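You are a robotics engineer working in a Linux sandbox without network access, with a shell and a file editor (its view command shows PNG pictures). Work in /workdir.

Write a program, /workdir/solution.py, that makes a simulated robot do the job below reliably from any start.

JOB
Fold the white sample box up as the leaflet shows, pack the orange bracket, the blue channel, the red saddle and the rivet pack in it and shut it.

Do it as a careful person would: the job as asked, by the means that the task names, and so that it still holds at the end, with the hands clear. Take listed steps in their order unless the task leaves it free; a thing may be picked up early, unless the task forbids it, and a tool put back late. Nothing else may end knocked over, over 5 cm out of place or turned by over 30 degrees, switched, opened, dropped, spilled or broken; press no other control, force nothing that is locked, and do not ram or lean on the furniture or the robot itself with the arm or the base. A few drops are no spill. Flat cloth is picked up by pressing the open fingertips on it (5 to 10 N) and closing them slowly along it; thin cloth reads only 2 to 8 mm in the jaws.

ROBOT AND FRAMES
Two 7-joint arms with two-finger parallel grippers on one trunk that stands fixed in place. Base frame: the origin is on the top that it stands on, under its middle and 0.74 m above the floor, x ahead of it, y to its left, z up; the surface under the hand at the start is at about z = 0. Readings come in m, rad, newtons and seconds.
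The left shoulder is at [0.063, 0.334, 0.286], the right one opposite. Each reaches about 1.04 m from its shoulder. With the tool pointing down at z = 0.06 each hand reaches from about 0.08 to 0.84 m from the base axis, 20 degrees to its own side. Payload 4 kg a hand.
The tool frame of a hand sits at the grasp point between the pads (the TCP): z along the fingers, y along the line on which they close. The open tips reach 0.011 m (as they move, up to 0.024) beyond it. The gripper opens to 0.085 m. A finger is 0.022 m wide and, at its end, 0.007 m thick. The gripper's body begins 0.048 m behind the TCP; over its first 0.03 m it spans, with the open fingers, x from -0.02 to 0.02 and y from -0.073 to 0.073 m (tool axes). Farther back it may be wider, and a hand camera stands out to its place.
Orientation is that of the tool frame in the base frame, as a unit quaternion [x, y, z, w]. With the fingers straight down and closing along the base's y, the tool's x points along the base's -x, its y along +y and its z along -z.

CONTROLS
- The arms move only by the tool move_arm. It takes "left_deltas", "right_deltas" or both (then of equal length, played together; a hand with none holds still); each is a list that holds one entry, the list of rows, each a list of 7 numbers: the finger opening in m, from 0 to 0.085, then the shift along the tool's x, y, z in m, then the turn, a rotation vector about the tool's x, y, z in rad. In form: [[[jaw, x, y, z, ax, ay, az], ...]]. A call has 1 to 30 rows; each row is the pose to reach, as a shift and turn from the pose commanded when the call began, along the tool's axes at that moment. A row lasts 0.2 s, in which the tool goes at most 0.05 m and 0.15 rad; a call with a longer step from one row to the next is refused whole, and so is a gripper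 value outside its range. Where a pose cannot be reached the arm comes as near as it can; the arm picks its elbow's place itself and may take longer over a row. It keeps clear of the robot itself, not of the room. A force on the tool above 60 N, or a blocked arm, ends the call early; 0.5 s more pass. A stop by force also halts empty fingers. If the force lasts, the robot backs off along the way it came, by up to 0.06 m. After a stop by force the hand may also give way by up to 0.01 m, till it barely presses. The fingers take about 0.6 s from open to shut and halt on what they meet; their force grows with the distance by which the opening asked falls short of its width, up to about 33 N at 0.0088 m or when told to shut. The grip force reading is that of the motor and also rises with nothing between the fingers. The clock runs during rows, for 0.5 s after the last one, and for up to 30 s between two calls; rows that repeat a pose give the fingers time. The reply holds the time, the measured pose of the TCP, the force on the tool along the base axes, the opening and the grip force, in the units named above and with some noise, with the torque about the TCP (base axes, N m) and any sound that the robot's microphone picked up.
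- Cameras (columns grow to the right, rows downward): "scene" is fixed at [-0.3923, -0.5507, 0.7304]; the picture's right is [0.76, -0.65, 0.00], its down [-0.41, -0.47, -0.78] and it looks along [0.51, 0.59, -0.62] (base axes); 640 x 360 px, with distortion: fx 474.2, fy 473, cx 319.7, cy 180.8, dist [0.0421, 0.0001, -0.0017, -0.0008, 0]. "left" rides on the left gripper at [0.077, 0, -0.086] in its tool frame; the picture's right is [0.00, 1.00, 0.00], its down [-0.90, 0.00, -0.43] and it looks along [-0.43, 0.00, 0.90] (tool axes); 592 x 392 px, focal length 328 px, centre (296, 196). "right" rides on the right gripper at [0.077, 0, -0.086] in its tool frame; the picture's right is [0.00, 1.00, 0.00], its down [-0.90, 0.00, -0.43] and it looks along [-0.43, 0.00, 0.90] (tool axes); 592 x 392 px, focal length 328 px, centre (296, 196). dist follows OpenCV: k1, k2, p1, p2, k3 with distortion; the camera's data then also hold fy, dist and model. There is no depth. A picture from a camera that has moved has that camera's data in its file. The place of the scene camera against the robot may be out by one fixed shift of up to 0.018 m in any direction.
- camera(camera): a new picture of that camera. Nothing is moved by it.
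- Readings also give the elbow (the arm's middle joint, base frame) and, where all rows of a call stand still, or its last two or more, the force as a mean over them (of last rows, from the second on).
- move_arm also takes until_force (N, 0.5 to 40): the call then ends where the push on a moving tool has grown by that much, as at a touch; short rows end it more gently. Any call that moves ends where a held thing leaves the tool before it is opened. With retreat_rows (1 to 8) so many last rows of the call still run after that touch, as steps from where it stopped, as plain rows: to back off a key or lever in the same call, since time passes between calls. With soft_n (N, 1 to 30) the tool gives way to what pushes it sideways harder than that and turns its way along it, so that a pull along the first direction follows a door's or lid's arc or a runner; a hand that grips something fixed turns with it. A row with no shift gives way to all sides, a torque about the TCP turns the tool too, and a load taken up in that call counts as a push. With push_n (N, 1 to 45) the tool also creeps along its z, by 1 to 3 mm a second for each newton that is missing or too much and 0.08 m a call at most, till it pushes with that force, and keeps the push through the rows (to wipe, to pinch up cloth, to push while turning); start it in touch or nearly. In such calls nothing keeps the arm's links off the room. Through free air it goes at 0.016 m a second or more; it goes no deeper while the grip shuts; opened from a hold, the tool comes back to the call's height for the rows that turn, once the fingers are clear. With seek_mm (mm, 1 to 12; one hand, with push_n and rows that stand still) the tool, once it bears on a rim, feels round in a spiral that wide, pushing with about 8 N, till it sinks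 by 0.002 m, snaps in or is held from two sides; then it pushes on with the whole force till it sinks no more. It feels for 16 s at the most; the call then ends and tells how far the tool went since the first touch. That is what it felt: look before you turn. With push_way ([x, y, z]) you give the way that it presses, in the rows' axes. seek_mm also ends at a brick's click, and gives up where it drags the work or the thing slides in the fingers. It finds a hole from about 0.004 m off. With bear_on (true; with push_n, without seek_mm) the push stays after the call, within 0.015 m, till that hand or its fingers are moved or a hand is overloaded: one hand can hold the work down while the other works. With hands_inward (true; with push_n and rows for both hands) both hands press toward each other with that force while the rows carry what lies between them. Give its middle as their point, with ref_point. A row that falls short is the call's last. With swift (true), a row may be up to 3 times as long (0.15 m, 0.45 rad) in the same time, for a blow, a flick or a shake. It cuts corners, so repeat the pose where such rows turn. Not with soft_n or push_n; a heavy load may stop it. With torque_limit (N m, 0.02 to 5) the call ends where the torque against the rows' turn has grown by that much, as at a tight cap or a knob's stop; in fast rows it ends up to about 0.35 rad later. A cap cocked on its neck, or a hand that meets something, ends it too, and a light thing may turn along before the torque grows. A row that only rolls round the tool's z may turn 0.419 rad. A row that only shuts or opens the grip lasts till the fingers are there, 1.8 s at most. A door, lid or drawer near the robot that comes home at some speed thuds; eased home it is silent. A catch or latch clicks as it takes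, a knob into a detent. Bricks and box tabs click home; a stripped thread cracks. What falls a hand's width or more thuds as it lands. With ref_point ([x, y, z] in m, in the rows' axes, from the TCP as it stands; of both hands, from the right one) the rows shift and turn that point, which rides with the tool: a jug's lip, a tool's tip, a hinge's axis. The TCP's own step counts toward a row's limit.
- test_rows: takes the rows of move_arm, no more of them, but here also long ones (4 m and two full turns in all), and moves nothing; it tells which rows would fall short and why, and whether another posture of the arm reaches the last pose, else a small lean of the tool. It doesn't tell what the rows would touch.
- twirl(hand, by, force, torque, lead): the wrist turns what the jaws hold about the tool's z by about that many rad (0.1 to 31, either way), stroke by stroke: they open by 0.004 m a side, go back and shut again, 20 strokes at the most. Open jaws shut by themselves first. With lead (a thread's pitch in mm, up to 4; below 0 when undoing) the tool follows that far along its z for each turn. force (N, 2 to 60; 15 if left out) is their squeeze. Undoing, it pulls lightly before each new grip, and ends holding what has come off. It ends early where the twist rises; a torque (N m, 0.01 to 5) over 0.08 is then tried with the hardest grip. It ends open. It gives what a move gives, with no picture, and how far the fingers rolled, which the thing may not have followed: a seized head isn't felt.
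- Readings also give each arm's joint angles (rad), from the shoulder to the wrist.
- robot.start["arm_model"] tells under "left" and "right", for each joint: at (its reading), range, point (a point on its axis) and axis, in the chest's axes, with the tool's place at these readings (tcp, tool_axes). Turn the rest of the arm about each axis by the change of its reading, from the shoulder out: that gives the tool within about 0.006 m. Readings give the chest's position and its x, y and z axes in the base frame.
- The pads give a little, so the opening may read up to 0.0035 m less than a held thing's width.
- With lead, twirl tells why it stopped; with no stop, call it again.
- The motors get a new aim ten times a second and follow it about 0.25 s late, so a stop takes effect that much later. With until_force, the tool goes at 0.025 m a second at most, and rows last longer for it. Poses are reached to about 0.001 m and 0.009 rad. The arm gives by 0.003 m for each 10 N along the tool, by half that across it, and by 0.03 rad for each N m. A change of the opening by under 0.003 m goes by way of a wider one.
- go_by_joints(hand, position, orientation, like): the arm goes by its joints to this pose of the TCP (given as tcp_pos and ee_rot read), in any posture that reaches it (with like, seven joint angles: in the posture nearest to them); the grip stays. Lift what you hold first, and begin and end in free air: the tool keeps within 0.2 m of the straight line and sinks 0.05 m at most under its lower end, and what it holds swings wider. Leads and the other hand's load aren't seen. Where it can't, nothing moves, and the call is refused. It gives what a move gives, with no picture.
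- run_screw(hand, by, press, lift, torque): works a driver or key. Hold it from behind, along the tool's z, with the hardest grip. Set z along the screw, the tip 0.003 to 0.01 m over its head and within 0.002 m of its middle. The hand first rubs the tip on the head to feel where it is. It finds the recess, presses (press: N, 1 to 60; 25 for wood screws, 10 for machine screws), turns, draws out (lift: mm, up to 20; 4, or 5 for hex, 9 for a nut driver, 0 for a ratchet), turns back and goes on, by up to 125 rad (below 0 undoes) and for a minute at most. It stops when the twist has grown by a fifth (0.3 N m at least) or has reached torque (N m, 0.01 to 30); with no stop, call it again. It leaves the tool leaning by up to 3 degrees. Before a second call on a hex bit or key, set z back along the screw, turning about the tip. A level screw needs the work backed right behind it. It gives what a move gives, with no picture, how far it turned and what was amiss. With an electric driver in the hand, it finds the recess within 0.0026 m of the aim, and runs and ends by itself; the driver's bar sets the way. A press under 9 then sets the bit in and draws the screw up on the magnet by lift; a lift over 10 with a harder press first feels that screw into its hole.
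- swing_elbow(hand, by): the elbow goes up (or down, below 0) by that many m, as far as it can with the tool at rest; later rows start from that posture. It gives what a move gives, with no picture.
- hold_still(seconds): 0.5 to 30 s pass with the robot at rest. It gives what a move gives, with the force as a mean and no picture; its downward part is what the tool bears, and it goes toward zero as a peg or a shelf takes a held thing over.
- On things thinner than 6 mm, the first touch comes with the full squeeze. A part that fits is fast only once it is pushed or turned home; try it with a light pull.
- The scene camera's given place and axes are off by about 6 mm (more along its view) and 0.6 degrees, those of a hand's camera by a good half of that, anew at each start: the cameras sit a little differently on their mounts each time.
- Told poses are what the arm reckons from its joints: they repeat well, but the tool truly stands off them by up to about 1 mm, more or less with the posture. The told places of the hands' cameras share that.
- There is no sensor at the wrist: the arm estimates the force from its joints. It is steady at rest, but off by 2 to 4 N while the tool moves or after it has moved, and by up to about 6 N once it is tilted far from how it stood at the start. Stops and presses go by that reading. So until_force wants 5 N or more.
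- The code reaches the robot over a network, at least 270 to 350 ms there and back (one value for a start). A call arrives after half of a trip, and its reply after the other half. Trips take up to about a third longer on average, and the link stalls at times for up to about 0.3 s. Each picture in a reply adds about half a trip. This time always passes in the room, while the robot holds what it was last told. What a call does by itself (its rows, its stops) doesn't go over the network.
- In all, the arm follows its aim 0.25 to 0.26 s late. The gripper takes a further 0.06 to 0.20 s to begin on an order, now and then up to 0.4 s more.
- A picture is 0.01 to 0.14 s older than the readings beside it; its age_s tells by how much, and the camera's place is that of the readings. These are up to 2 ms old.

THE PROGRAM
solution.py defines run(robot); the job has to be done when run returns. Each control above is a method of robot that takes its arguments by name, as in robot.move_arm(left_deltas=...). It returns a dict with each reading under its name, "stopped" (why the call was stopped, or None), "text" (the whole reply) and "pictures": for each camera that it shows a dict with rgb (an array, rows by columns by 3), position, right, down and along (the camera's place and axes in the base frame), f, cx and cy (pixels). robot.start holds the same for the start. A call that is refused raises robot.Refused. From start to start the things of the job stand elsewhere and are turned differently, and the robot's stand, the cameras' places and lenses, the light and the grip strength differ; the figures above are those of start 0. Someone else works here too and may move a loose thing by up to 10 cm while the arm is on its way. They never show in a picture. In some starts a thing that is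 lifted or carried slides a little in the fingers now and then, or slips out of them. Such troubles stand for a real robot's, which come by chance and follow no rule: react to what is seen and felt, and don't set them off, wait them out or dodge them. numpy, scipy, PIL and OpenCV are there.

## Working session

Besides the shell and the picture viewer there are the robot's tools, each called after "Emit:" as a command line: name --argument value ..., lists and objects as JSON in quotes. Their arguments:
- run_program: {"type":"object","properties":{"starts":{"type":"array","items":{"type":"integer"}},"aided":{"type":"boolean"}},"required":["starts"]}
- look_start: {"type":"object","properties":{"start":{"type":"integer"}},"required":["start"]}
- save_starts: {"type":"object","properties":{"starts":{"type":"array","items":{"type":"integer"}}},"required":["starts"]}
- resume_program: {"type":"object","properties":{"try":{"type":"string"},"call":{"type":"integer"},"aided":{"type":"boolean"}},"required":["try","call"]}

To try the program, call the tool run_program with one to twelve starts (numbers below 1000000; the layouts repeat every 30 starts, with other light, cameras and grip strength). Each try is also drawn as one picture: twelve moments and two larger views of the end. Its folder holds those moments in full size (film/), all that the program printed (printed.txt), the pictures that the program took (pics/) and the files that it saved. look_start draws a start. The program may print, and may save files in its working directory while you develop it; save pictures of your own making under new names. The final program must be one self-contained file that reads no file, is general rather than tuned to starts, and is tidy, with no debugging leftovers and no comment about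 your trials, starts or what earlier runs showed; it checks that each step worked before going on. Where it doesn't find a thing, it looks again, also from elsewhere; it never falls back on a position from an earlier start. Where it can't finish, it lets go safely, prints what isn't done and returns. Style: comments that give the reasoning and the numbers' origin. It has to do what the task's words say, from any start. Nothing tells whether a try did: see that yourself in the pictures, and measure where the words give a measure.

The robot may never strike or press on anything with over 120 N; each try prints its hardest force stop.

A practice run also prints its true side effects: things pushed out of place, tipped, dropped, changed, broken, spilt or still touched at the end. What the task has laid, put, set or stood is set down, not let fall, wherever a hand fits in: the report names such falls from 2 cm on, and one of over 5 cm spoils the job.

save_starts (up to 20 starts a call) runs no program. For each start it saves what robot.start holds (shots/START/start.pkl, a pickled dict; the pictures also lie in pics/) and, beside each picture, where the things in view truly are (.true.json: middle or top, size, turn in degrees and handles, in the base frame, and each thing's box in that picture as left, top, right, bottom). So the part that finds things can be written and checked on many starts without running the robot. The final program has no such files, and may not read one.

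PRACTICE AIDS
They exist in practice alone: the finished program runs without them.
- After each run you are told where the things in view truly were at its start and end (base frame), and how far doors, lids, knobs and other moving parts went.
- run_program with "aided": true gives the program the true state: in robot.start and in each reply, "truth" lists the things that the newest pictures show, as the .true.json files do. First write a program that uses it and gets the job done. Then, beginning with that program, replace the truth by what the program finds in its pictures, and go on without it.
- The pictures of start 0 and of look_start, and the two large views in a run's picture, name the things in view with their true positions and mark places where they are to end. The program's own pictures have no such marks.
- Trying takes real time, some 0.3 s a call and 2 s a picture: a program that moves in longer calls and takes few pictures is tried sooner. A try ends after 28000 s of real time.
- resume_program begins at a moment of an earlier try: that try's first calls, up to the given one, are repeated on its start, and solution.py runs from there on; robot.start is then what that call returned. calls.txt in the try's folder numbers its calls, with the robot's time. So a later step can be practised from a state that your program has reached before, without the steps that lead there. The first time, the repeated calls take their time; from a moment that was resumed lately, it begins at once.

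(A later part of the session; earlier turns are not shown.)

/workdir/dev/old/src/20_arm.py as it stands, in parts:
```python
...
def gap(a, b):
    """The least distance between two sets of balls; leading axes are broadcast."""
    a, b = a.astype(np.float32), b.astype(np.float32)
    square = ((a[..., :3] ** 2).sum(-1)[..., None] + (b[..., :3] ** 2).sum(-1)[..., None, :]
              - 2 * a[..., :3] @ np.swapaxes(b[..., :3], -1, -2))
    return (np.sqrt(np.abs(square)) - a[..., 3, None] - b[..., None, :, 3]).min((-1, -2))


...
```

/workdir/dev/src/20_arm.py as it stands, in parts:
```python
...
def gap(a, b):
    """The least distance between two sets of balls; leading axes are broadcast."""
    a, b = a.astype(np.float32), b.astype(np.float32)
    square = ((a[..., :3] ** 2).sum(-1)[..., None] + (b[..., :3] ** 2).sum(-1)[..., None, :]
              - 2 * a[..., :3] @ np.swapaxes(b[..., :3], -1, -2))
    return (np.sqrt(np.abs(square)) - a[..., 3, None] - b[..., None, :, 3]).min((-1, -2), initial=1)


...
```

```bash
cd /workdir && cat dev/src/50_strokes.py dev/src/55_bench.py
```

```text
# ---------------------------------------------------------------- strokes
# A stroke is a list of (tool pose, jaw, pace). Those below are given in a crease's frame: origin
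# on the table under the crease, x outward over the flat panel, z up; lengths are in mm.
# Open fingers curl at a push on their backs, so the card is pushed with the shut fingers' narrow
# side. A crease springs back to about 0.55 of the angle that it was held at, so a panel that is
# to stand by itself is folded to some 150 degrees, held for 3 s and let back slowly.

EDGE_AXES = [hand_axes(way, (0, lean)) for lean in (0, 12, -12) for way in (0, 180)]
DWELL = 15      # rows


def tip(x, y, z, axes, pace=2 * SLOW):
    return tip_at(MM * np.array([x, y, z]), axes), 0, pace


def face(x, y, z, axes, pace=2 * SLOW):
    """The shut fingers with their inward side at x and their lowest corner at z."""
    tool = tip(x, y, z, axes)[0]
    tool[0, 3] += MM * x - apply(tool, finger_corners()[::2])[:, 0].min()
    return tool, 0, pace


def corner(x, z, axes, side, pace=2 * SLOW):
    """The shut fingers with the inward (side -1) or outward (1) edge of their tips at x and z."""
    edge = axes @ [0.011 * side * np.sign(axes[0, 0]), 0, tip_length(0)]
    return pose(MM * np.array([x, 0, z]) - edge, axes), 0, pace


def middle(x, y, z, axes, jaw=0):
    """The point midway between the fingertips at a place, with an opening in mm."""
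    return pose(MM * np.array([x, y, z]) - axes[:, 2] * tip_length(jaw * MM), axes), jaw * MM, 2 * SLOW


def holding(x, ys=(0,), leans=(15, 25, 35)):
    """Ways to hold the card down behind a crease, leaning away from the other hand."""
    return [[tip(x, y, CARD, hand_axes(way, (-lean * cosd(aside), lean * sind(aside))))]
            for lean in leans for y in ys for aside in (0, -40, 40, -80, 80) for way in (180, 110, 250)]


def fold_up(axes, length, over):
    """Folds a panel that already stands off the table to an angle, and lets it come back."""
    def on_back(angle, radius):
        return face(radius * cosd(angle) + HALF * sind(angle), 0, HALF + radius * sind(angle) - HALF * cosd(angle), axes)

    # Up to square the fingers' side bears on the panel's edge, which is 0.28 of its length above their tips.
    stroke = [face(length + 5, 0, 0.5, axes, EASY)] + [
        face(length * cosd(a) + HALF * sind(a) - np.interp(a, (25, 60), (3, 0.6)), 0, length * (sind(a) - 0.28), axes)
        for a in np.linspace(17, min(over, 92), 12)]
    if over <= 92:
        return stroke + [face(length, 0, 0.6 * length, axes)]
    stroke += [on_back(a, length - 6.5) for a in np.linspace(92, 125, 5)]
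    stroke += [tip(length * cosd(over) + 3, 0, length * sind(over), axes)] * DWELL
    return stroke + [on_back(a, length - 8.5) for a in np.linspace(over - 8, 65, 12)]


def fold_ear(way, lean, end, start, over):
    """Sweeps an ear of a standing side round and lets it back; end is the sign of its crease's y.

    The fingers push low down, where the base keeps the side from giving way. As the ear still
    levers the side out a little, they finish with a push on the side.
    """
    def behind(angle, side):
        ear = turn((0, -1, 0), side, UP * HALF * MM) @ turn((end, 0, 0), angle, MM * np.array([0, end * EAR_AT, HALF]))
        point, inward = apply(ear, MM * np.array([5.5, end * (EAR_AT + 36), 0])), ear[:3, 2]
        point[2] = max(point[2], 0.007)
        tool = tip_at(point, hand_axes(way + 15 * end, lean - 7 * inward[:2]))
        tool[:2, 3] -= inward[:2] * ((apply(tool, finger_corners()) - point) @ inward).max()
        return tool, 0, EASY

    stroke = [behind(a, np.interp(a, (70, 130), (82, 90))) for a in np.linspace(start, over, 19)]
    stroke += stroke[-1:] * DWELL + [behind(a, 90) for a in np.linspace(over, 65, 9)]
    axes = hand_axes(way, lean)
    return stroke + [face(12, end * 82, 25, axes, EASY), face(12, end * 40, 25, axes, EASY),
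                     face(-0.5, end * 40, 25, axes, SLOW), face(12, end * 40, 25, axes, SLOW)]


def crimp(way, angle):
    """Breaks the front wall's upper creases, which a push on its edge would leave straight.

    The upright fingers shut on the slanting wall, just beyond those creases.
    """
    lift = 38 * (sind(angle) - sind(47))
    rows = [(52, 80, 36, 0), (52, 40 + lift, 36, 0), (44, 38, 18, 0), (38, 35, 4, 0), (38, 35, 0, 0)]
    rows += [(40, 25, 0, -12)] * DWELL + [(33, 39, 0, 0), (33, 40, 10, 0), (33, 40, 20, 0), (33, 85, 30, 0)]
    return [middle(x, 0, z, hand_axes(way, (lean, 0)), jaw) for x, z, jaw, lean in rows]


# The path (x, z, lean) on which the flat of the fingertips leads the inner wall's edge over the
# ears. It runs some 5 mm inside of the edge's free path, so that friction keeps hold of it.
ROLL = np.array([(30, 59, 12), (15, 62, 8), (0, 63, 4), (-15, 60, 0), (-25, 52, 0), (-33, 40.5, 0), (-35, 30, 0),
                 (-33, 19, -4), (-25, 12, -8), (-18, 9, -10), (-14, 8, -10), (-24, 7, 0)])


def roll_in(way, aside, edge):
    """Rolls the inner wall in from where its edge (x, z) is, and stays in front of it."""
    x, z = edge
    if z > 35:
        ahead = ROLL[np.argmax(ROLL[:, 0] < max(x - 5, -34)):]
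        lean = ahead[0, 2]
        path = [(x + 3, z + 20, lean), (x + 3, z + 4, lean), (x, z - 9, lean), *ahead]
    else:
        path = [(-50, 50, 0), (-50, 19, 0), *ROLL[-5:]]
    return [middle(x, 0, z, hand_axes(way, (lean, aside))) for x, z, lean in path]


def tip_up(axes):
    """Lifts the tray by its front wall about the back crease, and lets it down to where it stays.

    The frame's x runs from that crease to the front wall, whose face is at 119.5; the 4 mm less
    make the friction that lifts it.
    """
    def at(angle, radius=115.5, pace=EASY):
        return face(radius * cosd(angle + 6), 0, HALF + radius * sind(angle + 6), axes, pace)
    return ([at(0, 128), at(0, pace=SLOW)] + [at(a) for a in np.linspace(0, 91, 16)] + [at(91)] * DWELL
            + [at(a) for a in np.linspace(90, 48, 9)] + [at(48, 135, 2 * SLOW)])


def on_lid(back, lid, along, flap=None):
    """A point (x, z) of the lid's outer face in the back crease's frame, or with flap, of the flap's edge."""
    point, way = np.array([WALL * cosd(back), HALF + WALL * sind(back)]), back + lid
    point += along * np.array([cosd(way), sind(way)])
    if flap is not None:
        way += flap
        point += FLAP * np.array([cosd(way), sind(way)])
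    return point + HALF * np.array([sind(way), -cosd(way)])


# ---------------------------------------------------------------- the workplace

MIDDLE = pose((0.047, 0, 0))        # the flat blank fits in the smallest circle about this point
ABOVE = 0.09                        # m; fingertips at this height pass over walls and parts


def key_poses(tools, height):
    """Seven poses that stand for a piece of work, from above its start to above its end."""
    tools = [tools[k] for k in np.rint(np.linspace(0, len(tools) - 1, 5)).astype(int)]
    return np.array([hover(tools[0], height), *tools, hover(tools[-1], height)])


class Bench:
    """Keeps track of where the box and the parts are, and moves them about."""

    def __init__(self, robot):
        self.rig = Rig(robot)
        self.box = Box(np.eye(4))
        self.parts = {}
        self.ground = None

    # ------------------------------------------------------------ looking

    def overview(self, spread=0.15):
        """Pictures of the whole workplace from both hands, from ahead and from straight above."""
        rig, views = self.rig, []
        for x, z, lean in ((0.40, 0.45, -28), (0.27 + (spread - 0.15) / 2, 0.42, 0)):
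            rig.travel({h: rig.goal(h, (x, spread, z), hand_axes(0, (lean, 0))) for h in HANDS}, ABOVE)
            views += [rig.look(h) for h in HANDS]
        return views

    def look_at(self, targets, ways, distance, hands=HANDS):
        """A picture of the first target within easy reach, with the camera facing one of the ways."""
        leans = [(0, 0), (12, 0), (0, 12), (0, -12), (12, 12), (12, -12)]
        runs = np.array([[viewpoint(target, hand_axes(way, lean), distance)]
                         for target in targets for lean in leans for way in ways])
        plan = self.rig.plan_one(runs, np.linspace(0, -0.5, len(runs)), hands)
        if plan.ease < 0.2:
            return []
        self.rig.travel(plan.goals, ABOVE)
        return [self.rig.look(plan.hand)]

    def search(self, views):
        """The box wherever the pictures show it, and the share of its rims that they show."""
        return max((fit_box(views, box) for box in search_box(views, self.box)), key=lambda fit: fit[1])

    def survey(self):
        """Finds everything. The flat blank, seen from all sides, also tells how the cameras sit."""
        rig = self.rig
        rig.play({h: rig.path(h, [(hover(rig.aim[h], 0.32), 0, 2 * EASY)]) for h in HANDS})
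        for spread in (0.15, 0.25, 0.12):
            high = self.overview(spread)
            self.box = self.search(high)[0]
            self.map_ground(high)
            views, targets = list(high), apply(self.box.frame, [(0.047, 0, 0), (-0.02, 0, 0), (0.12, 0, 0)])
            for hand, side in zip(HANDS, (1, -1)):
                for way, distance in ((50, 0.24), (-40, 0.22), (-110, 0.34), (-170, 0.24)):
                    views += self.look_at(targets, [side * way, side * (way + 25)], distance, [hand])
            self.box, share = fit_box(views, self.box, calibrate=True)
            if share > 0.85:
                self.map_ground(high)
                for name in PARTS:
                    self.see_part(name, views)
                return
        raise Trouble("the flat box was not found")

    def map_ground(self, views):
        parts = [find_part(views, name) for name in PARTS]
        self.ground = Ground(views, self.box, [frame for frame in parts if frame is not None])
        self.rig.room = self.ground.balls

    def see_part(self, name, views):
        """Finds a part in these pictures or else in new ones; tells whether these were enough."""
        for spread in (None, 0.15, 0.3, 0.42):
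            frame = find_part(self.overview(spread) if spread else views, name)
            if frame is not None:
                self.parts[name] = frame
                return not spread
        raise Trouble(f"the {name} was not found")

    def see_box(self, foldings=({},), names=()):
        """Measures the box anew; tells whether the hands could stay where they are for it.

        After work on creases, foldings lists the angles that they may have now, and names the
        panels that tell them apart.
        """
        def fit(start):
            if names:
                still = [name for name in PANELS if name not in names]
                start = best_folding(views, fit_box(views, start, names=still)[0], foldings, names)
            return fit_box(views, start, list(foldings[0]))

        for spread in (None, 0.15, 0.25):
            views = self.overview(spread) if spread else [self.rig.look(h) for h in HANDS]
            box, share = fit(self.box)
            if share < 0.7:
                box, share = max((fit(start) for start in search_box(views, box)), key=lambda found: found[1])
            if share > 0.7 or spread and share > 0.55:
                self.box = box
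                return not spread
        raise Trouble("the box was not found")

    # ------------------------------------------------------------ moving the parts

    def obstacles(self, but=None):
        parts = [moved(frame, PARTS[name].balls) for name, frame in self.parts.items() if name != but]
        return np.vstack([self.box.balls(), *parts])

    def plan_part(self, name, goals, height):
        """How to carry a part to one of the goals at a height: the plan, its poses, its goal and the grip's width."""
        frame, around, options = self.parts[name], self.obstacles(name), []
        for grip, flip, lean in itertools.product(PARTS[name].grips, (-90, 90), range(-30, 31, 10)):
            way, middle, width = grip
            liking = 0.15 * (grip == PARTS[name].grips[0]) - abs(lean) / 100
            # The tips stay 6 mm up, above card and flanges; the pads' middle is 9 mm higher.
            grasp = on_table(0, middle * MM, way + flip) @ tip_at(
                np.array([-0.009 * sind(lean), 0, 0.006]), hand_axes(0, (lean, 0)), width * MM)
            fingers = finger_balls((width + 9) * MM)
            for rank, goal in enumerate(goals):
                room = min(gap(moved(f @ grasp, fingers), around) for f in (frame, goal))
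                if room > 0:
                    start, end = frame @ grasp, goal @ grasp
                    ahead = pose((max(0.13 - start[0, 3], 0), 0, 0)) @ start      # out from beside the mast
                    carry = [start, *key_poses([ahead, *between(ahead, end, 0.02, 0.2)], 0)[1:-1]]
                    run = [hover(start, ABOVE), start, *raised(np.array(carry), height), end, hover(end, ABOVE)]
                    options.append((run, goal, width * MM, liking + 50 * min(room, 0.006) - rank / 50))
        if not options:
            return None
        plan = self.rig.plan_one(np.array([o[0] for o in options]), np.array([o[3] for o in options]))
        return (plan, *options[plan.work][:3]) if plan.ease > 0.05 else None

    def move_part(self, name, goals, height):
        """Tries once to carry a part to one of the goals; tells whether there was a way to.

        Afterwards its place is known again, whether it arrived, had been moved or slipped out.
        """
        rig, expected = self.rig, self.parts[name]
        choice = self.plan_part(name, goals, height)
        if not choice:
            return False
        plan, run, goal, width = choice
        hand, wide = plan.hand, width + 0.012
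        rig.travel(plan.goals, ABOVE - 0.03)
        rig.grip(hand, max(wide, 0.05))      # shut, the fingers would hide the part's near end
        if not self.see_part(name, [rig.look(hand)]):
            return True
        # All parts but the bracket look the same after half a turn, and nobody turns it that far.
        frame = min((self.parts[name] @ turn(UP, flip) for flip in (0, 180)), key=lambda f: apart(f, expected))
        if np.linalg.norm(frame[:3, 3] - expected[:3, 3]) > 0.008 or apart(frame, expected) > 0.025:
            return True
        grasp = frame @ np.linalg.inv(expected) @ run[1]
        with attempt():
            rig.move(hand, [(hover(grasp, ABOVE), wide, SLOW), (hover(grasp, 0.045), wide, EASY)])
            if rig.move(hand, [(grasp, wide, 2 * SLOW)], until_force=8):
                raise Trouble(f"the fingers do not get round the {name}")
            rig.grip(hand, max(width - 0.012, 0))
            if not self.holds(hand, width):
                raise Trouble(f"the {name} is not properly between the fingers")
            rig.move(hand, [(raised(grasp, height), rig.jaw[hand], EASY)]
                     + [(tool, rig.jaw[hand], 2 * EASY) for tool in run[3:-2]])
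        if self.holds(hand, width):
            down = raised(rig.aim[hand], run[-2][2, 3] - 0.001 - rig.aim[hand][2, 3])
            rig.move(hand, [(down, rig.jaw[hand], SLOW)], until_force=7)
        rig.grip(hand, max(width, rig.width(hand)) + 0.008)
        rig.leave([hand], ABOVE)
        rig.grip(hand, max(wide, 0.05))
        self.see_part(name, [rig.look(hand)])
        return True

    def holds(self, hand, width):
        """The pads give, so the opening may read up to 3.5 mm less than what they hold."""
        return max(width - 0.005, 0.0003) < self.rig.width(hand) < width + 0.003

    def set_aside(self, name, taken, near, headings):
        """Tries to put a part on bare table near a place, away from the taken ground and the other parts."""
        others = np.array([frame[:3, 3] for n, frame in self.parts.items() if n != name])
        free = (self.ground.bare > 0.04) & (taken > 0.06) & (np.abs(MAP - (0.27, 0, 0)) < (0.12, 0.45, 1)).all(2)
        spots = sorted((spot for spot in MAP[::8, ::8][free[::8, ::8]] if np.linalg.norm(others - spot, axis=1).min() > 0.08),
                       key=lambda spot: np.linalg.norm(spot - near))
        spots = spots[:2] + spots[2::len(spots) // 6 + 1]
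        return self.move_part(name, [on_table(*spot[:2], degrees) for spot in spots for degrees in headings], 0.036)

    def swept(self, frames):
        """For each cell of the map, how far it is from the box in any of these frames."""
        mask = np.zeros(MAP_SIZE, bool)
        for frame in frames:
            mask[cell_of(self.box.at(frame).balls(0))] = True
        return distances(mask)

    def clear_way(self, frames):
        """Sets aside the parts that the box would sweep in these frames, the most awkward first."""
        swept = self.swept(frames)
        for _ in range(16):
            in_way = sorted((frame[0, 3], name, frame) for name, frame in self.parts.items()
                            if swept[cell_of(frame[:3, 3])] < 0.045 and not self.inside(name, 0.015))
            if not in_way:
                return
            if not any(self.set_aside(name, swept, frame[:3, 3], heading(frame) + np.array([0, 70, -70]))
                       for _, name, frame in in_way):
                break
        raise Trouble("a part lies in the way of the box")

    def inside(self, name, slack=0.0):
        """Whether a part lies in the tray, clear of where the lid's flap and wings go."""
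        corners = apply(np.linalg.inv(self.box.frame) @ self.parts[name], PARTS[name].corners)
        return self.box.angles["inner wall"] > 60 and (np.abs(corners[:, :2] - (0.003, 0)) - slack < (0.04, 0.085)).all()

    # ------------------------------------------------------------ moving the box

    def room_round(self, frame):
        """The distance from the box's lower edges to anything that stands on the table."""
        points = self.box.at(frame).edges()[0]
        return (self.ground.free[cell_of(points)] + points[:, 2] / 2).min()

    def route(self, goal):
        """Frames from the box's place to the goal that give way to what stands ahead or behind."""
        frames = between(self.box.frame @ MIDDLE, goal @ MIDDLE, 0.012, 0.1) @ np.linalg.inv(MIDDLE)
        shifts = [pose((x * MM, 0, 0)) for x in sorted(range(-40, 41, 5), key=abs)]
        return [max(shifts @ frame, key=lambda f: min(self.room_round(f), 0.008)) for frame in frames[:-1]] + [goal]

    def approach(self, plan, height):
        """Takes the hands above their work; tells whether the box is still where the plan took it to be."""
        if plan.ease <= 0:
            raise Trouble("the hands cannot reach the box")
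        planned = self.box.frame
        self.rig.travel(plan.goals, height - 0.03)
        return self.see_box() and apart(planned, self.box.frame) < 0.008

    def slide(self, route):
        """Slides the box along the first part of a route under the fingertips.

        It takes both hands to turn it; one hand pulls it out from where both cannot get at it.
        """
        rig, box, around = self.rig, self.box, self.obstacles()
        spots = [MM * np.array(spot) for name, us, vs in (
            ("base", (-35, 35), (-78, -50, 50, 78)), ("lid", (120, 190), (-78, 78)), ("inner wall", (-122,), (-75, 75)))
            for spot in block(us, vs, (CARD,)) if box.places[name][2, 2] > 0.99]
        axes = [hand_axes(way, lean) for lean in ((0, 0), (14, 0), (8, 14), (8, -14)) for way in (0, 90, -90)]
        options = [(spot, a) for a in axes for spot in spots if self.ground.bare[cell_of(apply(box.frame, spot))] > 0.02
                   and gap(moved(tip_at(apply(box.frame, spot), a), HAND_BALLS), around) > 0.01]
        places = apply(box.frame, [spot for spot, _ in options]) - (box.frame @ MIDDLE)[:3, 3]
        # The farther apart the fingers, the better they turn the card against the table's friction.
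        liking = 8 * np.minimum(np.linalg.norm(places[:, None] - places, axis=2) - 0.2, 0)
        for count in (10, 5):
            frames = [box.frame, *route[:count]]
            runs = np.array([key_poses([tip_at(apply(f, spot), a) for f in frames], ABOVE) for spot, a in options])
            plan = rig.plan_two(runs, runs, liking)
            if plan.ease > 0.25 and plan.score > -0.3:
                chosen = {other(plan.hand): options[plan.help], plan.hand: options[plan.work]}
                break
        else:
            plan = rig.plan_one(runs, unit(places) @ unit(((frames[-1] - box.frame) @ MIDDLE)[:3, 3]))
            chosen = {plan.hand: options[plan.work]}
        if self.approach(plan, ABOVE):
            for hand, (spot, a) in chosen.items():
                rig.press(hand, tip_at(apply(box.frame, spot), a), 10)
            rig.play({hand: [(pose(apply(f, spot) - apply(box.frame, spot)) @ rig.aim[hand], 0)
                             for a, b in zip(frames, frames[1:]) for f in between(a, b, 0.008, 0.06)]
                      for hand, (spot, _) in chosen.items()})
            rig.play({hand: rig.path(hand, [(hover(rig.aim[hand], ABOVE), 0, 2 * EASY)]) for hand in chosen})
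            self.box = box.at(frames[-1])
            self.see_box()

    def carry(self, route):
        """Takes the tray by its double front wall and leads it along the first part of a route."""
        rig, box = self.rig, self.box
        grasps = [PANELS["front wall"].crease @ tip_at(MM * np.array([-3.5, y, 18]), hand_axes(way, (0, lean)))
                  for lean in (0, 15, -15) for y in (0, 50, -50) for way in (90, -90)]
        for count in (20, 8, 3):
            frames = [box.frame, *route[:count]]
            runs = np.array([key_poses(frames @ grasp, ABOVE) for grasp in grasps])
            plan = rig.plan_one(runs, np.linspace(0, -0.2, len(runs)))
            if plan.ease > 0.25:
                break
        if self.approach(plan, ABOVE):
            hand, grasp = plan.hand, self.box.frame @ grasps[plan.work]
            with attempt():
                rig.move(hand, [(hover(grasp, 0.05), 0.026, EASY), (grasp, 0.026, 2 * SLOW)])
                rig.grip(hand, 0)
                rig.move(hand, [(frame @ grasps[plan.work], 0, EASY) for frame in frames[1:]])
            frame = rig.aim[hand] @ np.linalg.inv(grasps[plan.work])
            self.box = box.at(on_table(*frame[:2, 3], heading(frame)))
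            rig.grip(hand, 0.026)
            rig.leave([hand], ABOVE)
            self.see_box()

    def shift(self, goal):
        """Brings the box to another place on the table."""
        for _ in range(16):
            if apart(self.box.frame, goal) < 0.012:
                return
            route = self.route(goal)
            self.clear_way(route)
            if self.box.angles["inner wall"] > 60 and self.box.ground == "base":
                self.carry(route)
            else:
                self.slide(route)
        raise Trouble("the box does not follow the hands")

    def stations(self, home):
        """Places for the box, nearest to home first, with table under its base and nothing standing close."""
        frames = [pose((x, y, 0)) @ home @ turn(UP, degrees) for x in np.arange(-3, 4) * 0.02
                  for y in np.arange(-3, 4) * 0.04 for degrees in (0, 25, -25)]
        return sorted((f for f in frames if self.room_round(f) > 0.02 and self.ground.bare[cell_of(f[:3, 3])] > 0.075),
                      key=lambda f: apart(f, home))
```

```bash
cd /workdir && cat dev/src/60_job.py dev/t.py dev/dbg.py dev/build.sh dev/last.sh dev/resume.py v/plan1.py v/plan5.py
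```

```text
# ---------------------------------------------------------------- the job

# Where the box is worked on, midway between the mast and the nearest that the leaflet stands:
# the tray with its front wall ahead, the lid lying to the left, and for packing with the lid ahead.
TRAY_PLACE, LID_PLACE, PACK_PLACE = on_table(0.21, 0, 180), on_table(0.23, -0.06, 90), on_table(0.25, 0, 0)
BACK_CREASE = PANELS["back wall"].crease
FRONT_CREASE = PANELS["front wall"].crease
FRONT = ("front wall", "wall top", "inner wall")


def placed(frame, stroke):
    return [(frame @ tool, jaw, pace) for tool, jaw, pace in stroke]


class Job(Bench):
    """The leaflet's steps."""

    home = station = TRAY_PLACE

    def settle(self, home):
        """Moves the box to the free place nearest to home."""
        self.home, self.station = home, self.stations(home)[0]
        self.shift(self.station)

    def take_up(self, crease, works, helps, height=ABOVE, pairs=0.0):
        """Brings one hand above one of the works and the other above one of the helps, and gives the plan.

        Both are lists of strokes in a crease's frame, best first. Where the arms have too little
        room for them, the box is moved.
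        """
        def plan_at(frame):
            return self.rig.plan_two(*(frame @ crease @ r for r in runs), liking)

        runs = [np.array([key_poses([row[0] for row in s], height) for s in strokes]) for strokes in (works, helps)]
        card = self.box.at(np.linalg.inv(crease)).balls()
        cramped = np.array([gap(moved(run[1], HAND_BALLS[1:]), card) < 0 for run in runs[1]])
        liking = np.linspace(0, -0.2, len(works))[:, None] + np.linspace(0, -0.1, len(helps)) - cramped + pairs
        for _ in range(5):
            if apart(self.box.frame, self.station) > 0.04:
                self.shift(self.station)
            plan = plan_at(self.box.frame)
            if plan.ease < 0.2:
                best = plan.ease + 0.15
                for frame in self.stations(self.home)[:40]:
                    if best < 0.5 and (ease := plan_at(frame).ease) > best:
                        best, self.station = ease, frame
                self.shift(self.station)
                plan = plan_at(self.box.frame)
            if self.approach(plan, height):
                return plan
        raise Trouble("the box does not stay in its place")

    def stroke(self, hand, crease, stroke, **options):
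        return self.rig.move(hand, placed(self.box.frame @ crease, stroke), **options)

    @contextlib.contextmanager
    def held(self, crease, works, holds, newtons=25, height=ABOVE):
        """One hand holds the box down while the other works; gives that hand and the number of its stroke."""
        plan = self.take_up(crease, works, holds, height)
        with attempt():
            self.rig.press(other(plan.hand), self.box.frame @ crease @ holds[plan.help][0][0], newtons)
        with attempt():
            yield plan.hand, plan.work
        self.rig.leave([plan.hand, other(plan.hand)], height)

    def lift_edge(self, hand, crease, axes, length, squeeze):
        """Raises a flat panel by friction on its edge, as the fingers are too blunt to get under it.

        The arm gives about 0.5 mm for each newton, so a squeeze of 6 mm makes 12 N. How far it
        has given way also tells the edge's exact place.
        """
        self.stroke(hand, crease, [face(length + 6, 0, 6, axes, 2 * EASY), face(length + 5, 0, 1, axes, SLOW),
                                   face(length + 1, 0, 0.6, axes, SLOW), face(length, 0, -0.6, axes, SLOW),
                                   face(length - squeeze, 0, -0.4, axes, SLOW)])
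        given = (self.rig.tool(hand) - self.rig.aim[hand])[:3, 3] @ (self.box.frame @ crease)[:3, 0] / MM
        radius = length - 2 * squeeze + given
        self.stroke(hand, crease, [face(radius * cosd(a), 0, radius * sind(a) - 0.4, axes)
                                   for a in np.linspace(0, 53, int(radius / 3.7) + 2)]
                    + [face(length + 6, 0, 18, axes, EASY)])

    def raise_panel(self, name, length, over, least, holds, squeeze=6.0, newtons=25, height=ABOVE):
        """Folds a panel up from the table until it stays at the least angle or more."""
        crease = PANELS[name].crease
        moving = [n for n in PANELS if name in (n, PANELS[n].parent)]
        for _ in range(5):
            works = [fold_up(axes, length, over) for axes in EDGE_AXES]
            with self.held(crease, works, holds, newtons, height) as (hand, k):
                if self.box.angles[name] < 15:
                    self.lift_edge(hand, crease, EDGE_AXES[k], length, squeeze)
                self.stroke(hand, crease, works[k])
            # Folding a side that far presses its ears on the card beneath, which bends them back.
            self.see_box([{n: angle if n == name else -13 * (angle > 60) for n in moving}
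                          for angle in range(0, 112, 3)], moving)
            if self.box.angles[name] >= least:
                return
            if self.box.angles[name] < 15:
                squeeze, newtons = squeeze + 0.7, newtons + 3
            elif self.box.angles[name] > 60:
                over += 4
        raise Trouble(f"the {name} does not stay up")

    def raise_sides(self):
        for name in SIDES.values():
            self.raise_panel(name, WALL, 151, 79, holding(-110))

    def turn_ears_in(self):
        options = [(way, np.array(lean)) for lean in ((0, 0), (0, -9), (0, 9), (-6, -9), (-6, 9))
                   for way in (0, 180, 30, -30, 150, 210)]
        for (s, end), name in EARS.items():
            side = SIDES[s]
            for over in (159, 162, 164, 165):
                works = [fold_ear(*option, -s * end, min(self.box.angles[name] - 20, 40), over) for option in options]
                with self.held(PANELS[side].crease, works, holding(-120, (0, 25, -25))) as (hand, k):
                    self.stroke(hand, PANELS[side].crease, works[k])
                self.see_box([{name: angle, side: self.box.angles[side]} for angle in range(-20, 120, 3)], [name])
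                if self.box.angles[name] > 78:
                    break
            else:
                raise Trouble(f"the {name} does not stay in")

    def see_front(self, walls, inners):
        """The wall top's crease bends less than the inner wall's: hardly at first, then by 0.43 of it."""
        self.see_box([dict(zip(FRONT, (wall, np.interp(inner, (0, 40, 64, 110), (0, 4, 27, 47)), inner)))
                      for wall in walls for inner in inners], FRONT)

    def raise_front_wall(self):
        length = WALL + ROLL_TOP + INNER
        works = [[face(length + 6, 0, 15, axes)]
                 + [face(length * cosd(a) - 2, 0, length * sind(a) - 11, axes) for a in range(20, 61, 10)]
                 + [face(19, 0, 69, axes)] + [face(0, 0, 72, axes)] * DWELL + [face(70, 0, 60, axes, EASY)]
                 for axes in EDGE_AXES]
        for squeeze in (5.8, 6.4, 7, 5.2):
            with self.held(FRONT_CREASE, works, holding(-98), height=0.11) as (hand, k):
                if self.box.angles["front wall"] < 15:
                    self.lift_edge(hand, FRONT_CREASE, EDGE_AXES[k], length, squeeze)
                self.stroke(hand, FRONT_CREASE, works[k])
            self.see_front(range(0, 70, 2), range(0, 50, 8))
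            if self.box.angles["front wall"] > 33:
                return
        raise Trouble("the front wall does not stay up")

    def roll_front_wall(self):
        for _ in range(8):
            if self.box.angles["inner wall"] < 25:
                works = [crimp(way, self.box.angles["front wall"]) for way in (90, -90)]
                with self.held(FRONT_CREASE, works, holding(-98), height=0.11) as (hand, k):
                    self.stroke(hand, FRONT_CREASE, works[k])
            elif self.lock_front_wall():
                self.box = self.box.folded(dict.fromkeys([*FRONT, *SIDES.values(), *EARS.values()], 89.5))
                self.see_box()
                return
            self.see_front(range(20, 95, 3), range(0, 120, 5))
        raise Trouble("the inner wall's tabs do not lock")

    def lock_front_wall(self):
        """Rolls the inner wall in and presses its tabs into their slots; tells whether both clicked."""
        def edge():
            place = np.linalg.inv(self.box.frame @ FRONT_CREASE) @ self.box.places["inner wall"]
            return apply(place, MM * np.array([-DEPTH / 2 - WALL - ROLL_TOP - INNER, 0, HALF]))[::2] / MM

        rig, clicks = self.rig, self.rig.clicks
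        options = [(way, aside) for aside in (0, 6, -6) for way in (0, 180)]
        works = [roll_in(*option, edge()) for option in options]
        with self.held(FRONT_CREASE, works, holding(-102, leans=(30, 38)), 28, 0.11) as (hand, k):
            self.stroke(hand, FRONT_CREASE, roll_in(*options[k], edge()))
            helper, way = other(hand), options[k][0]
            side = np.sign(rig.arms[helper].shoulder @ (self.box.frame @ FRONT_CREASE)[:3, 1])
            # The rolling hand keeps the wall in and takes over the holding, to its own side.
            axes = hand_axes(way, (0, -6 * side))
            self.stroke(hand, FRONT_CREASE, [tip(-25, -20 * side, 7, axes), tip(-24, -20 * side, -3, axes, SLOW)])
            rig.leave([helper], 0.13)
            pinches = [hand_axes(camera * side, (0, lean * side)) for lean in (24, 16) for camera in (90, -90)]
            frame = self.box.frame @ FRONT_CREASE
            runs = np.array([key_poses([frame @ middle(-6, 60 * side, 15, a, 36)[0]], 0.12) for a in pinches])
            ease, q, balls = rig.rate(helper, runs)
            room = gap(balls, rig.arms[hand].balls(rig.joints(hand))).min(1)
            k = np.minimum(ease, room / AMPLE).argmax()
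            print('   pinch',ease,room)
            rig.jump(helper, runs[k, 0], q[k, 0])
            self.stroke(helper, FRONT_CREASE, [(hover(middle(-6, 60 * side, 15, pinches[k], 36)[0], 0.06), 0.036, EASY)]
                        + [middle(x, 60 * side, 15, pinches[k], jaw) for x, jaw in [(-6, 36), (-5, 20), (-4, 12)] + [(-3.5, 7)] * 4])
            # Pinched shut, the double wall has its tabs over the slots; they go in at about 40 N.
            self.stroke(hand, FRONT_CREASE, [tip(-27, -20 * side, 12, axes), tip(-30, -22 * side, 53, axes, EASY),
                                             tip(-10, -22 * side, 53, axes), tip(-10, -22 * side, 40, axes)])
            for z in (27, 24, 21, 19):
                if rig.force(hand)[2] < 44:
                    self.stroke(hand, FRONT_CREASE, [tip(-10, -22 * side, z, axes, SLOW)])
            rig.leave([hand], 0.11)
        return rig.clicks >= clicks + 2


def test(robot):
    B=Job(robot); watch(B,robot)
    B.survey()
    S=B.stations(TRAY_PLACE)[0]
    B.clear_way(B.route(S)+[S@MIDDLE@turn(UP,a)@np.linalg.inv(MIDDLE) for a in range(0,360,15)])
    B.settle(TRAY_PLACE); print('SIDES'); B.raise_sides(); B.turn_ears_in(); print('FRONT'); B.raise_front_wall(); B.roll_front_wall()
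# ---- dev only
import json,pickle,time as _time
_log=open('log.txt','w')
def print(*a):
    a=[x.replace(', ',',') if isinstance(x,str) else x for x in a]
    _log.write(' '.join(str(np.round(x,4).tolist()) if isinstance(x,np.ndarray) else (f'{x:.4g}' if isinstance(x,float) else str(x)) for x in a)+'\n'); _log.flush()
SH={'left side':'LS','right side':'RS','left front ear':'LF','right front ear':'RF','left back ear':'LB','right back ear':'RB','front wall':'FW','wall top':'WT','inner wall':'IW','back wall':'BW','lid':'LID','lid flap':'FL','left lid wing':'LW','right lid wing':'RW'}
TRUTH={}
class Spy:
    def __init__(s,r): s.r=r; s.start=r.start; s.Refused=r.Refused; s.n=0; s.pics=[]; s.last=None; s.lastmove=0
    def __getattr__(s,name):
        def f(**kw):
            s.n+=1
            r=getattr(s.r,name)(**kw)
            if name=='camera':
                s.pics.append((s.n,kw['camera'],r['pictures'][kw['camera']],r.get('truth'),getattr(s,'last',None)))
                if s.n==s.lastmove+1: TRUTH.clear()
                for t in r.get('truth') or []: TRUTH[t['name']]=t
            elif name!='test_rows':
                s.lastmove=s.n
                s.last={k:v for k,v in r.items() if k not in('pictures','text','truth')}
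                ex=[l for l in r['text'].split('\n') if not l.startswith(('left_','right_','chest','time','stops so far')) and 'joints allow' not in l]
                if name=='go_by_joints':
                    d=np.abs(np.array(kw['like'])-r[kw['hand']+'_joint angles']).max()
                    if d>0.3: print('   POSTURE',kw['hand'],np.round(kw['like'],2),r[kw['hand']+'_joint angles'])
                if ex: print(f'   [{s.n+BASE[0]} {name}]',' / '.join(ex)[:400])
            return r
        return f
def state(robot,tag='',cams=('scene',)):
    T={}
    for cam in cams:
        r=robot.camera(camera=cam); T.update({t['name']:t for t in r['truth']})
    b=T.get('white sample box',{})
    print(f'#{robot.n}',tag,'|',','.join(str(round(x*1000)) for x in b.get('centre',[])),b.get('yaw'),b.get('tilt'),' '.join(f"{v}={T['white sample box '+k]['now']:.0f}" for k,v in SH.items() if 'white sample box '+k in T and abs(T['white sample box '+k]['now'])>0.9))
    return T
def rep(g,tag,hands=HANDS):
    print('  ',tag,*[f"{h[0]} e={((g.tool(h)-g.aim[h])[:3,3]*1000).round(1).tolist()} F={g.force(h).tolist()} w={g.width(h)}" for h in hands])
def run(robot):
    robot=Spy(robot)
    if 'arm_model' not in robot.start: robot.start['arm_model']=ARM_MODEL
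    for t in robot.start.get('truth') or []: TRUTH[t['name']]=t
    try: test(robot)
    except Exception:
        import traceback; print(traceback.format_exc()[-900:])
    finally: pickle.dump(robot.pics,open('pics.pkl','wb'))
ARM_MODEL={'left': {'at': [0.62308, 0.49323, -0.02653, 1.39015, 0.01326, 1.25873, 2.49111], 'range': [[-3.05433, 3.05433], [-2.19911, 2.19911], [-3.05433, 3.05433], [0.03491, 2.53073], [-3.05433, 3.05433], [-2.04204, 2.04204], [-3.05433, 3.05433]], 'point': [[0.06, 0.33, -0.1283], [0.0631, 0.3344, 0.0], [0.1477, 0.2814, 0.1853], [0.2248, 0.2182, 0.3707], [0.3788, 0.093, 0.3068], [0.4589, 0.0318, 0.2742], [0.4587, 0.0317, 0.1068]], 'axis': [[0.0, 0.0, -1.0], [0.5836, 0.812, 0.0], [0.3844, -0.2763, 0.8808], [0.6024, 0.7981, -0.0126], [0.7572, -0.5764, -0.3072], [0.6057, 0.7957, 0.0001], [-0.0001, 0.0003, -1.0]], 'slides': [False, False, False, False, False, False, False], 'tcp': [0.4587, 0.0317, -0.0353], 'tool_axes': [[-1.0, 0.0002, 0.0001], [0.0002, 1.0, 0.0003], [-0.0001, 0.0003, -1.0]]}, 'right': {'at': [-0.88244, 0.7477, -1.61111, 1.72892, 0.75136, 1.48248, 2.31588], 'range': [[-3.05433, 3.05433], [-2.19911, 2.19911], [-3.05433, 3.05433], [0.03491, 2.53073], [-3.05433, 3.05433], [-2.04204, 2.04204], [-3.05433, 3.05433]], 'point': [[0.06, -0.33, -0.1283], [0.0558, -0.3334, 0.0], [0.1418, -0.4479, 0.1543], [0.2295, -0.555, 0.3129], [0.3671, -0.3989, 0.2988], [0.4386, -0.3213, 0.2894], [0.4385, -0.3213, 0.1219]], 'axis': [[0.0, 0.0, 1.0], [0.7723, 0.6353, 0.0], [-0.432, 0.5251, -0.7332], [-0.4965, 0.5402, 0.6794], [-0.6754, -0.7321, 0.0885], [-0.735, 0.6781, -0.0007], [-0.0003, 0.0007, 1.0]], 'slides': [False, False, False, False, False, False, False], 'tcp': [0.4385, -0.3214, -0.0201], 'tool_axes': [[-1.0, 0.0, -0.0003], [0.0, 1.0, -0.0007], [0.0003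, -0.0007, -1.0]]}}
PIVOTS={'':('centre',0,0),' back wall':('pivot',59,0),' front wall':('pivot',-59,0),' left side':('pivot',0,96.5),' right side':('pivot',0,-96.5)}
def true_box(T):
    A=[];B=[]
    for k,(f,u,v) in PIVOTS.items():
        if 'white sample box'+k in T: A.append([u/1000,v/1000]); B.append(T['white sample box'+k][f][:2])
    A=np.array(A);B=np.array(B); a,b=A-A.mean(0),B-B.mean(0)
    t=np.degrees(np.arctan2((a[:,0]*b[:,1]-a[:,1]*b[:,0]).sum(),(a*b).sum())) if len(A)>2 else T['white sample box']['yaw']+90
    F=on_table(0,0,t); F[:2,3]=B.mean(0)-F[:2,:2]@A.mean(0); return F
def xyh(F): return ','.join(f'{v:.0f}' for v in (F[0,3]*1000,F[1,3]*1000,heading(F)))
AB={n:SH[n.replace('flap','lid flap').replace(' wing',' lid wing')] for n in PANELS if n!='base'}
TN={n:'white sample box '+n.replace('flap','lid flap').replace(' wing',' lid wing') for n in AB}
SHARE=[0]; _fit=fit_box
def fit_box(*a,**k):
    r=_fit(*a,**k); SHARE[0]=r[1]; return r
def box_error(box):
    A=[];Q=[]
    for n in ('back wall','front wall','left side','right side'):
        if TN[n] in TRUTH and 'pivot' in TRUTH[TN[n]]: A.append(apply(box.places['base'],PANELS[n].crease[:3,3]+UP*HALF*MM)); Q.append(TRUTH[TN[n]]['pivot'])
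    if len(A)<2: return ''
    A=np.array(A)[:,:2];Q=np.array(Q)[:,:2]; a,b=Q-Q.mean(0),A-A.mean(0); e=(A-Q).mean(0)@box.frame[:2,:2]*1000
    return f"e{e[0]:+.1f}{e[1]:+.1f}{np.degrees(np.arctan2((a[:,0]*b[:,1]-a[:,1]*b[:,0]).sum(),(a*b).sum())):+.1f}"
STATES={}; SHOWN={}
def watch(B,robot):
    def tag(): return f"#{robot.n+BASE[0]} t{B.rig.now['time']:.0f}"
    def hook(obj,name,after):
        f=getattr(obj,name)
        def g(*a,**k):
            r=f(*a,**k); after(r,*a); return r
        setattr(obj,name,g)
    def save():
        STATES[robot.n+BASE[0]]=dict(frame=B.box.frame,angles=dict(B.box.angles),ground=B.box.ground,parts=dict(B.parts),mounts=dict(B.rig.mounts),aim=dict(B.rig.aim),jaw=dict(B.rig.jaw),call=robot.lastmove+BASE[0])
        pickle.dump((STATES,B.ground.__dict__),open('states.pkl','wb'))
    def boxlog(r,*a):
        out=[]
        for n,s in AB.items():
            v=(round(B.box.angles[n]),round(TRUTH.get(TN[n],{}).get('now',0)))
            if max(abs(np.subtract(v,SHOWN.get(n,(0,0)))))>1: out.append(f'{s}={v[0]}/{v[1]}'); SHOWN[n]=v
        print(tag(),'box' if r is not False else 'BOX SOUGHT',xyh(B.box.frame),f's{SHARE[0]:.2f}',box_error(B.box),*out); save()
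    def partlog(r,name,*a):
        F=B.parts[name]; t=TRUTH.get(name)
        print(tag(),name[:3] if r else name[:3]+' SOUGHT',xyh(F),f"e{((F[:2,3]-t['centre'][:2])*1000).round().astype(int).tolist()} {wrap(heading(F)-t['yaw']-90*('red' in name),360 if 'or' in name else 180):.0f} {'TILT %d'%t['tilt'] if t['tilt'] else ''}" if t else ''); save()
    hook(B,'see_box',boxlog); hook(B,'survey',boxlog); hook(B,'see_part',partlog); B.boxlog=boxlog
    hook(B.rig,'press',lambda r,h,t,n:abs(B.rig.force(h)[2]-n)>6 and print('   press',h[0],n,B.rig.force(h)))
    hook(B,'holds',lambda r,h,w:r or print('   holds',r,w,B.rig.width(h)))
    _p=B.rig.travel
    def travel(goals,floor):
        p=next((p for p in PLANS[::-1] if p.goals is goals),None)
        if p and p.ease<0.6: print(f'   plan {p.hand[0]} ease {p.ease:.2f} w{p.work} h{p.help}')
        _p(goals,floor)
    B.rig.travel=travel
    for n in ('plan_one','plan_two'): hook(B.rig,n,lambda r,*a:PLANS.append(r))
PLANS=[]; BASE=[0]
#!/bin/bash
cd /workdir; cat dev/src/*.py > dev/lib.py
if [ -n "$1" ]; then cat dev/lib.py dev/dbg.py "$@" > solution.py; else cp dev/lib.py solution.py; fi
python3 -m py_compile solution.py
#!/bin/bash
date; n=$(ls /workdir/runs | tail -1 | cut -d_ -f1); for d in /workdir/runs/${n}_*; do echo "== $(basename $d)"; if [ -n "$1" ]; then grep -E "$1" $d/log.txt; else cat $d/log.txt; fi; done
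# usage: resume.py RUN CALLNO(log #) -> writes dev/state.py with the Bench state; prints the call to resume from
import sys,pickle,zlib,base64,numpy as np
S,G=pickle.load(open(f'/workdir/runs/{sys.argv[1]}/states.pkl','rb')); s=S[int(sys.argv[2])]
G={k:(v if k=='balls' else np.uint8(np.minimum(v*1000,255).round())) for k,v in G.items()}
open('/workdir/dev/state.py','w').write(f'''
import zlib,base64
def restore(B):
    s,G=pickle.loads(zlib.decompress(base64.b64decode("{base64.b64encode(zlib.compress(pickle.dumps((s,G)))).decode()}")))
    B.box=Box(s['frame'],s['angles'],s['ground']); B.parts=s['parts']; B.rig.mounts.update(s['mounts']); B.rig.aim=s['aim']; B.rig.jaw=s['jaw']
    B.ground=Ground.__new__(Ground); B.ground.__dict__.update({{k:v if k=='balls' else v/1000 for k,v in G.items()}}); B.rig.room=B.ground.balls; BASE[0]=s['call']
''')
print('resume call',s['call'])
import sys; sys.path.insert(0,'/workdir/dev')
from off import *
from lay import truth
def bench(n):
    B=Bench(Fake(n)); b=BP[str(n)]; B.box=Box(on_table(b[0],b[1],np.degrees(b[2]))); T=truth(n)
    for name in PARTS:
        if name in T: B.parts[name]=on_table(*T[name]['centre'][:2],T[name]['yaw']+90*('red' in name))
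    if os.path.exists(f'/workdir/runs/057_start{n}/pics.pkl') and n not in (13,25):
        V=views_of(f'057_start{n}'); B.map_ground(V)
        for name in PARTS: B.parts.setdefault(name,find_part(V,name))
    else:
        import lib
        m=np.where((np.abs(MAP[...,1])<0.48)&(MAP[...,0]>-0.07)&(MAP[...,0]<(0.64 if abs(b[2])<1 else 0.33)),1.,-1.)
        if abs(b[2])<1:
            L=apply(np.linalg.inv(on_table(*T['leaflet']['centre'][:2],T['leaflet']['yaw'])),MAP); m[(np.abs(L[...,0])<.21)&(np.abs(L[...,1])<.105)]=-1
        for y in(-.33,.33): m[np.linalg.norm(MAP-[.06,y,0],axis=2)<.065]=0
        old=lib.table_map; lib.table_map=lambda v:m; B.ground=Ground([],B.box,B.parts.values()); lib.table_map=old; B.rig.room=B.ground.balls
    return B
if __name__=='__main__':
  for n in range(30):
    B=bench(n); out=[]
    def mp(name,goals,h):
        c=B.plan_part(name,goals,h)
        out.append(f"{name[:3]}:"+(f"{c[0].hand[0]}{c[0].ease:.1f} w{c[3]*1000:.0f} l{np.degrees(np.arccos(-c[1][1][2,2]*.99999)):.0f}>{c[2][0,3]:.2f},{c[2][1,3]:.2f}" if c else f'NO{len(goals)}'))
        if c: B.parts[name]=c[2]
        return bool(c)
    B.move_part=mp; t=time.time(); S=on_table(.21,0,180)
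    try: B.clear_way(B.route(S)+[S@MIDDLE@turn(UP,a)@np.linalg.inv(MIDDLE) for a in range(0,360,15)])
    except Trouble as e: out.append('FAIL')
    print(n,*[o.split('>')[0] for o in out if '1.0' not in o],end=' |')
    out=[]; B.box=Box(on_table(.21,0,0)).folded({n:90 for n in PANELS if n!='base'}).folded({'back wall':45,'lid':0,'flap':46})
    for name,part in PARTS.items():
        if name in B.parts: mp(name,[B.box.frame@pose((.004,part.slot,.003))@turn(UP,a) for a in (0,180)],0.052)
    print('     ',*[o.split('>')[0] for o in out if '1.0' not in o])
  print([(r[1].round(2),B.rig.arms['left'].leeway(r[1])) for r in B.rig.rests['left']])
exec(open('/workdir/v/plan1.py').read().split("if __name__")[0])
for n in map(int,sys.argv[1:]):
    B=bench(n); B.__class__=Job; B.parts={}; g=B.rig; t=time.time()
    g.press=lambda *a:0; g.play=lambda *a,**k:0; g.jump=lambda *a:0
    def see(f=({},),names=()):
        A={}
        for k in names: A[k]=85 if 'side' in k or 'wing' in k else 88 if len(names)==1 and 'ear' in k else -13 if 'ear' in k else 46
        if names==FRONT: A=dict(zip(FRONT,(47,1,1) if B.box.angles['front wall']<5 else (39,4,37)))
        B.box=B.box.folded(A); return True
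    B.see_box=see
    def sh(F): print(' ->',xyh(F),end=''); B.box=B.box.at(F)
    B.shift=sh
    def ap(p,h):
        print(f" {p.hand[0]}{p.ease:.2f}/{p.score:.1f}w{p.work}",end=''); g.clicks+=2
        for k,(T,q) in p.goals.items(): g.now[k+'_joint angles']=q; g.aim[k]=T
        return True
    B.approach=ap
    B.settle(TRAY_PLACE); B.raise_sides(); B.turn_ears_in(); B.raise_front_wall(); B.roll_front_wall(); print(f'{time.time()-t:.0f}s')
```

```bash
cd /workdir && python3 - <<'E'
import re
p='dev/src/20_arm.py'; s=open(p).read()
s=s.replace("- b[..., None, :, 3]).min((-1, -2))","- b[..., None, :, 3]).min((-1, -2), initial=1)")
open(p,'w').write(s)
E
dev/build.sh dev/t.py && python3 v/plan5.py 0 2 12 15
```

```text
 -> [210.0, 0.0, 180.0] r0.71/0.5w2 l0.65/0.4w4Traceback (most recent call last):
  File "/workdir/v/plan5.py", line 18, in <module>
    B.settle(TRAY_PLACE); B.raise_sides(); B.turn_ears_in(); B.raise_front_wall(); B.roll_front_wall(); print(f'{time.time()-t:.0f}s')
                          ~~~~~~~~~~~~~^^
  File "/workdir/dev/lib.py", line 1400, in raise_sides
    self.raise_panel(name, WALL, 151, 79, holding(-110))
    ~~~~~~~~~~~~~~~~^^^^^^^^^^^^^^^^^^^^^^^^^^^^^^^^^^^^
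  File "/workdir/dev/lib.py", line 1385, in raise_panel
    self.lift_edge(hand, crease, EDGE_AXES[k], length, squeeze)
    ~~~~~~~~~~~~~~^^^^^^^^^^^^^^^^^^^^^^^^^^^^^^^^^^^^^^^^^^^^^
  File "/workdir/dev/lib.py", line 1374, in lift_edge
    for a in np.linspace(0, 53, int(radius / 3.7) + 2)]
             ~~~~~~~~~~~^^^^^^^^^^^^^^^^^^^^^^^^^^^^^^
    raise ValueError(
        f"Number of samples, {num}, must be non-negative."
    )
ValueError: Number of samples, -23, must be non-negative.
```

```bash
cd /workdir && python3 - <<'E'
p='dev/src/60_job.py'; s=open(p).read()
s=s.replace("radius = length - 2 * squeeze + given","radius = length - squeeze + np.clip(given - squeeze, -4, 4)")
open(p,'w').write(s)
E
dev/build.sh dev/t.py && python3 v/plan5.py 0 2 12 15
```

```text
 -> [210.0, 0.0, 180.0] r0.71/0.5w2 l0.65/0.4w4 r0.33/0.1w26 r0.86/0.7w15 l0.34/0.1w21 l0.86/0.8w8 l0.85/0.8w0 r0.57/0.5w0 r0.22/0.2w0   pinch [0.08776342 0.08776342 1.         1.        ] [ 0.04740262  0.00894118  0.0270914  -0.00123286]
1s
 -> [210.0, 0.0, 180.0] r0.71/0.5w2 l0.65/0.4w4 r0.33/0.1w26 r0.86/0.7w15 l0.33/0.1w21 l0.86/0.8w8 l0.73/0.6w3 r0.57/0.5w0 r0.22/0.2w0   pinch [0.08330558 0.08330558 0.9993083  0.9993083 ] [ 0.04740262  0.00894118  0.0270914  -0.00123286]
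1s
 -> [210.0, 0.0, 180.0] r0.71/0.5w2 l0.65/0.4w4 r0.33/0.1w26 r0.86/0.7w15 l0.34/0.1w21 l0.86/0.8w8 l0.85/0.8w0 r0.57/0.5w0 r0.22/0.2w0   pinch [0.08772896 0.08772896 1.         1.        ] [ 0.04740262  0.00894118  0.0270914  -0.00123286]
1s
 -> [150.0, 0.0, 180.0] l0.31/-0.2w2 r0.31/-0.3w4 -> [210.0, 80.0, -155.0] r1.00/0.8w12 -> [150.0, 0.0, 180.0] r0.60/0.5w14 -> [210.0, 80.0, -155.0] r0.53/0.2w12 -> [150.0, 0.0, 180.0] l0.59/0.5w9 -> [150.0, 80.0, 180.0] l0.75/0.7w0 l0.78/0.5w1 -> [230.0, 40.0, 155.0] l0.32/0.0w4   pinch [-0.73871249 -0.73871249  0.69535098  0.69535098] [ 0.04154081  0.00340888  0.01770037 -0.00203904]
7s
```

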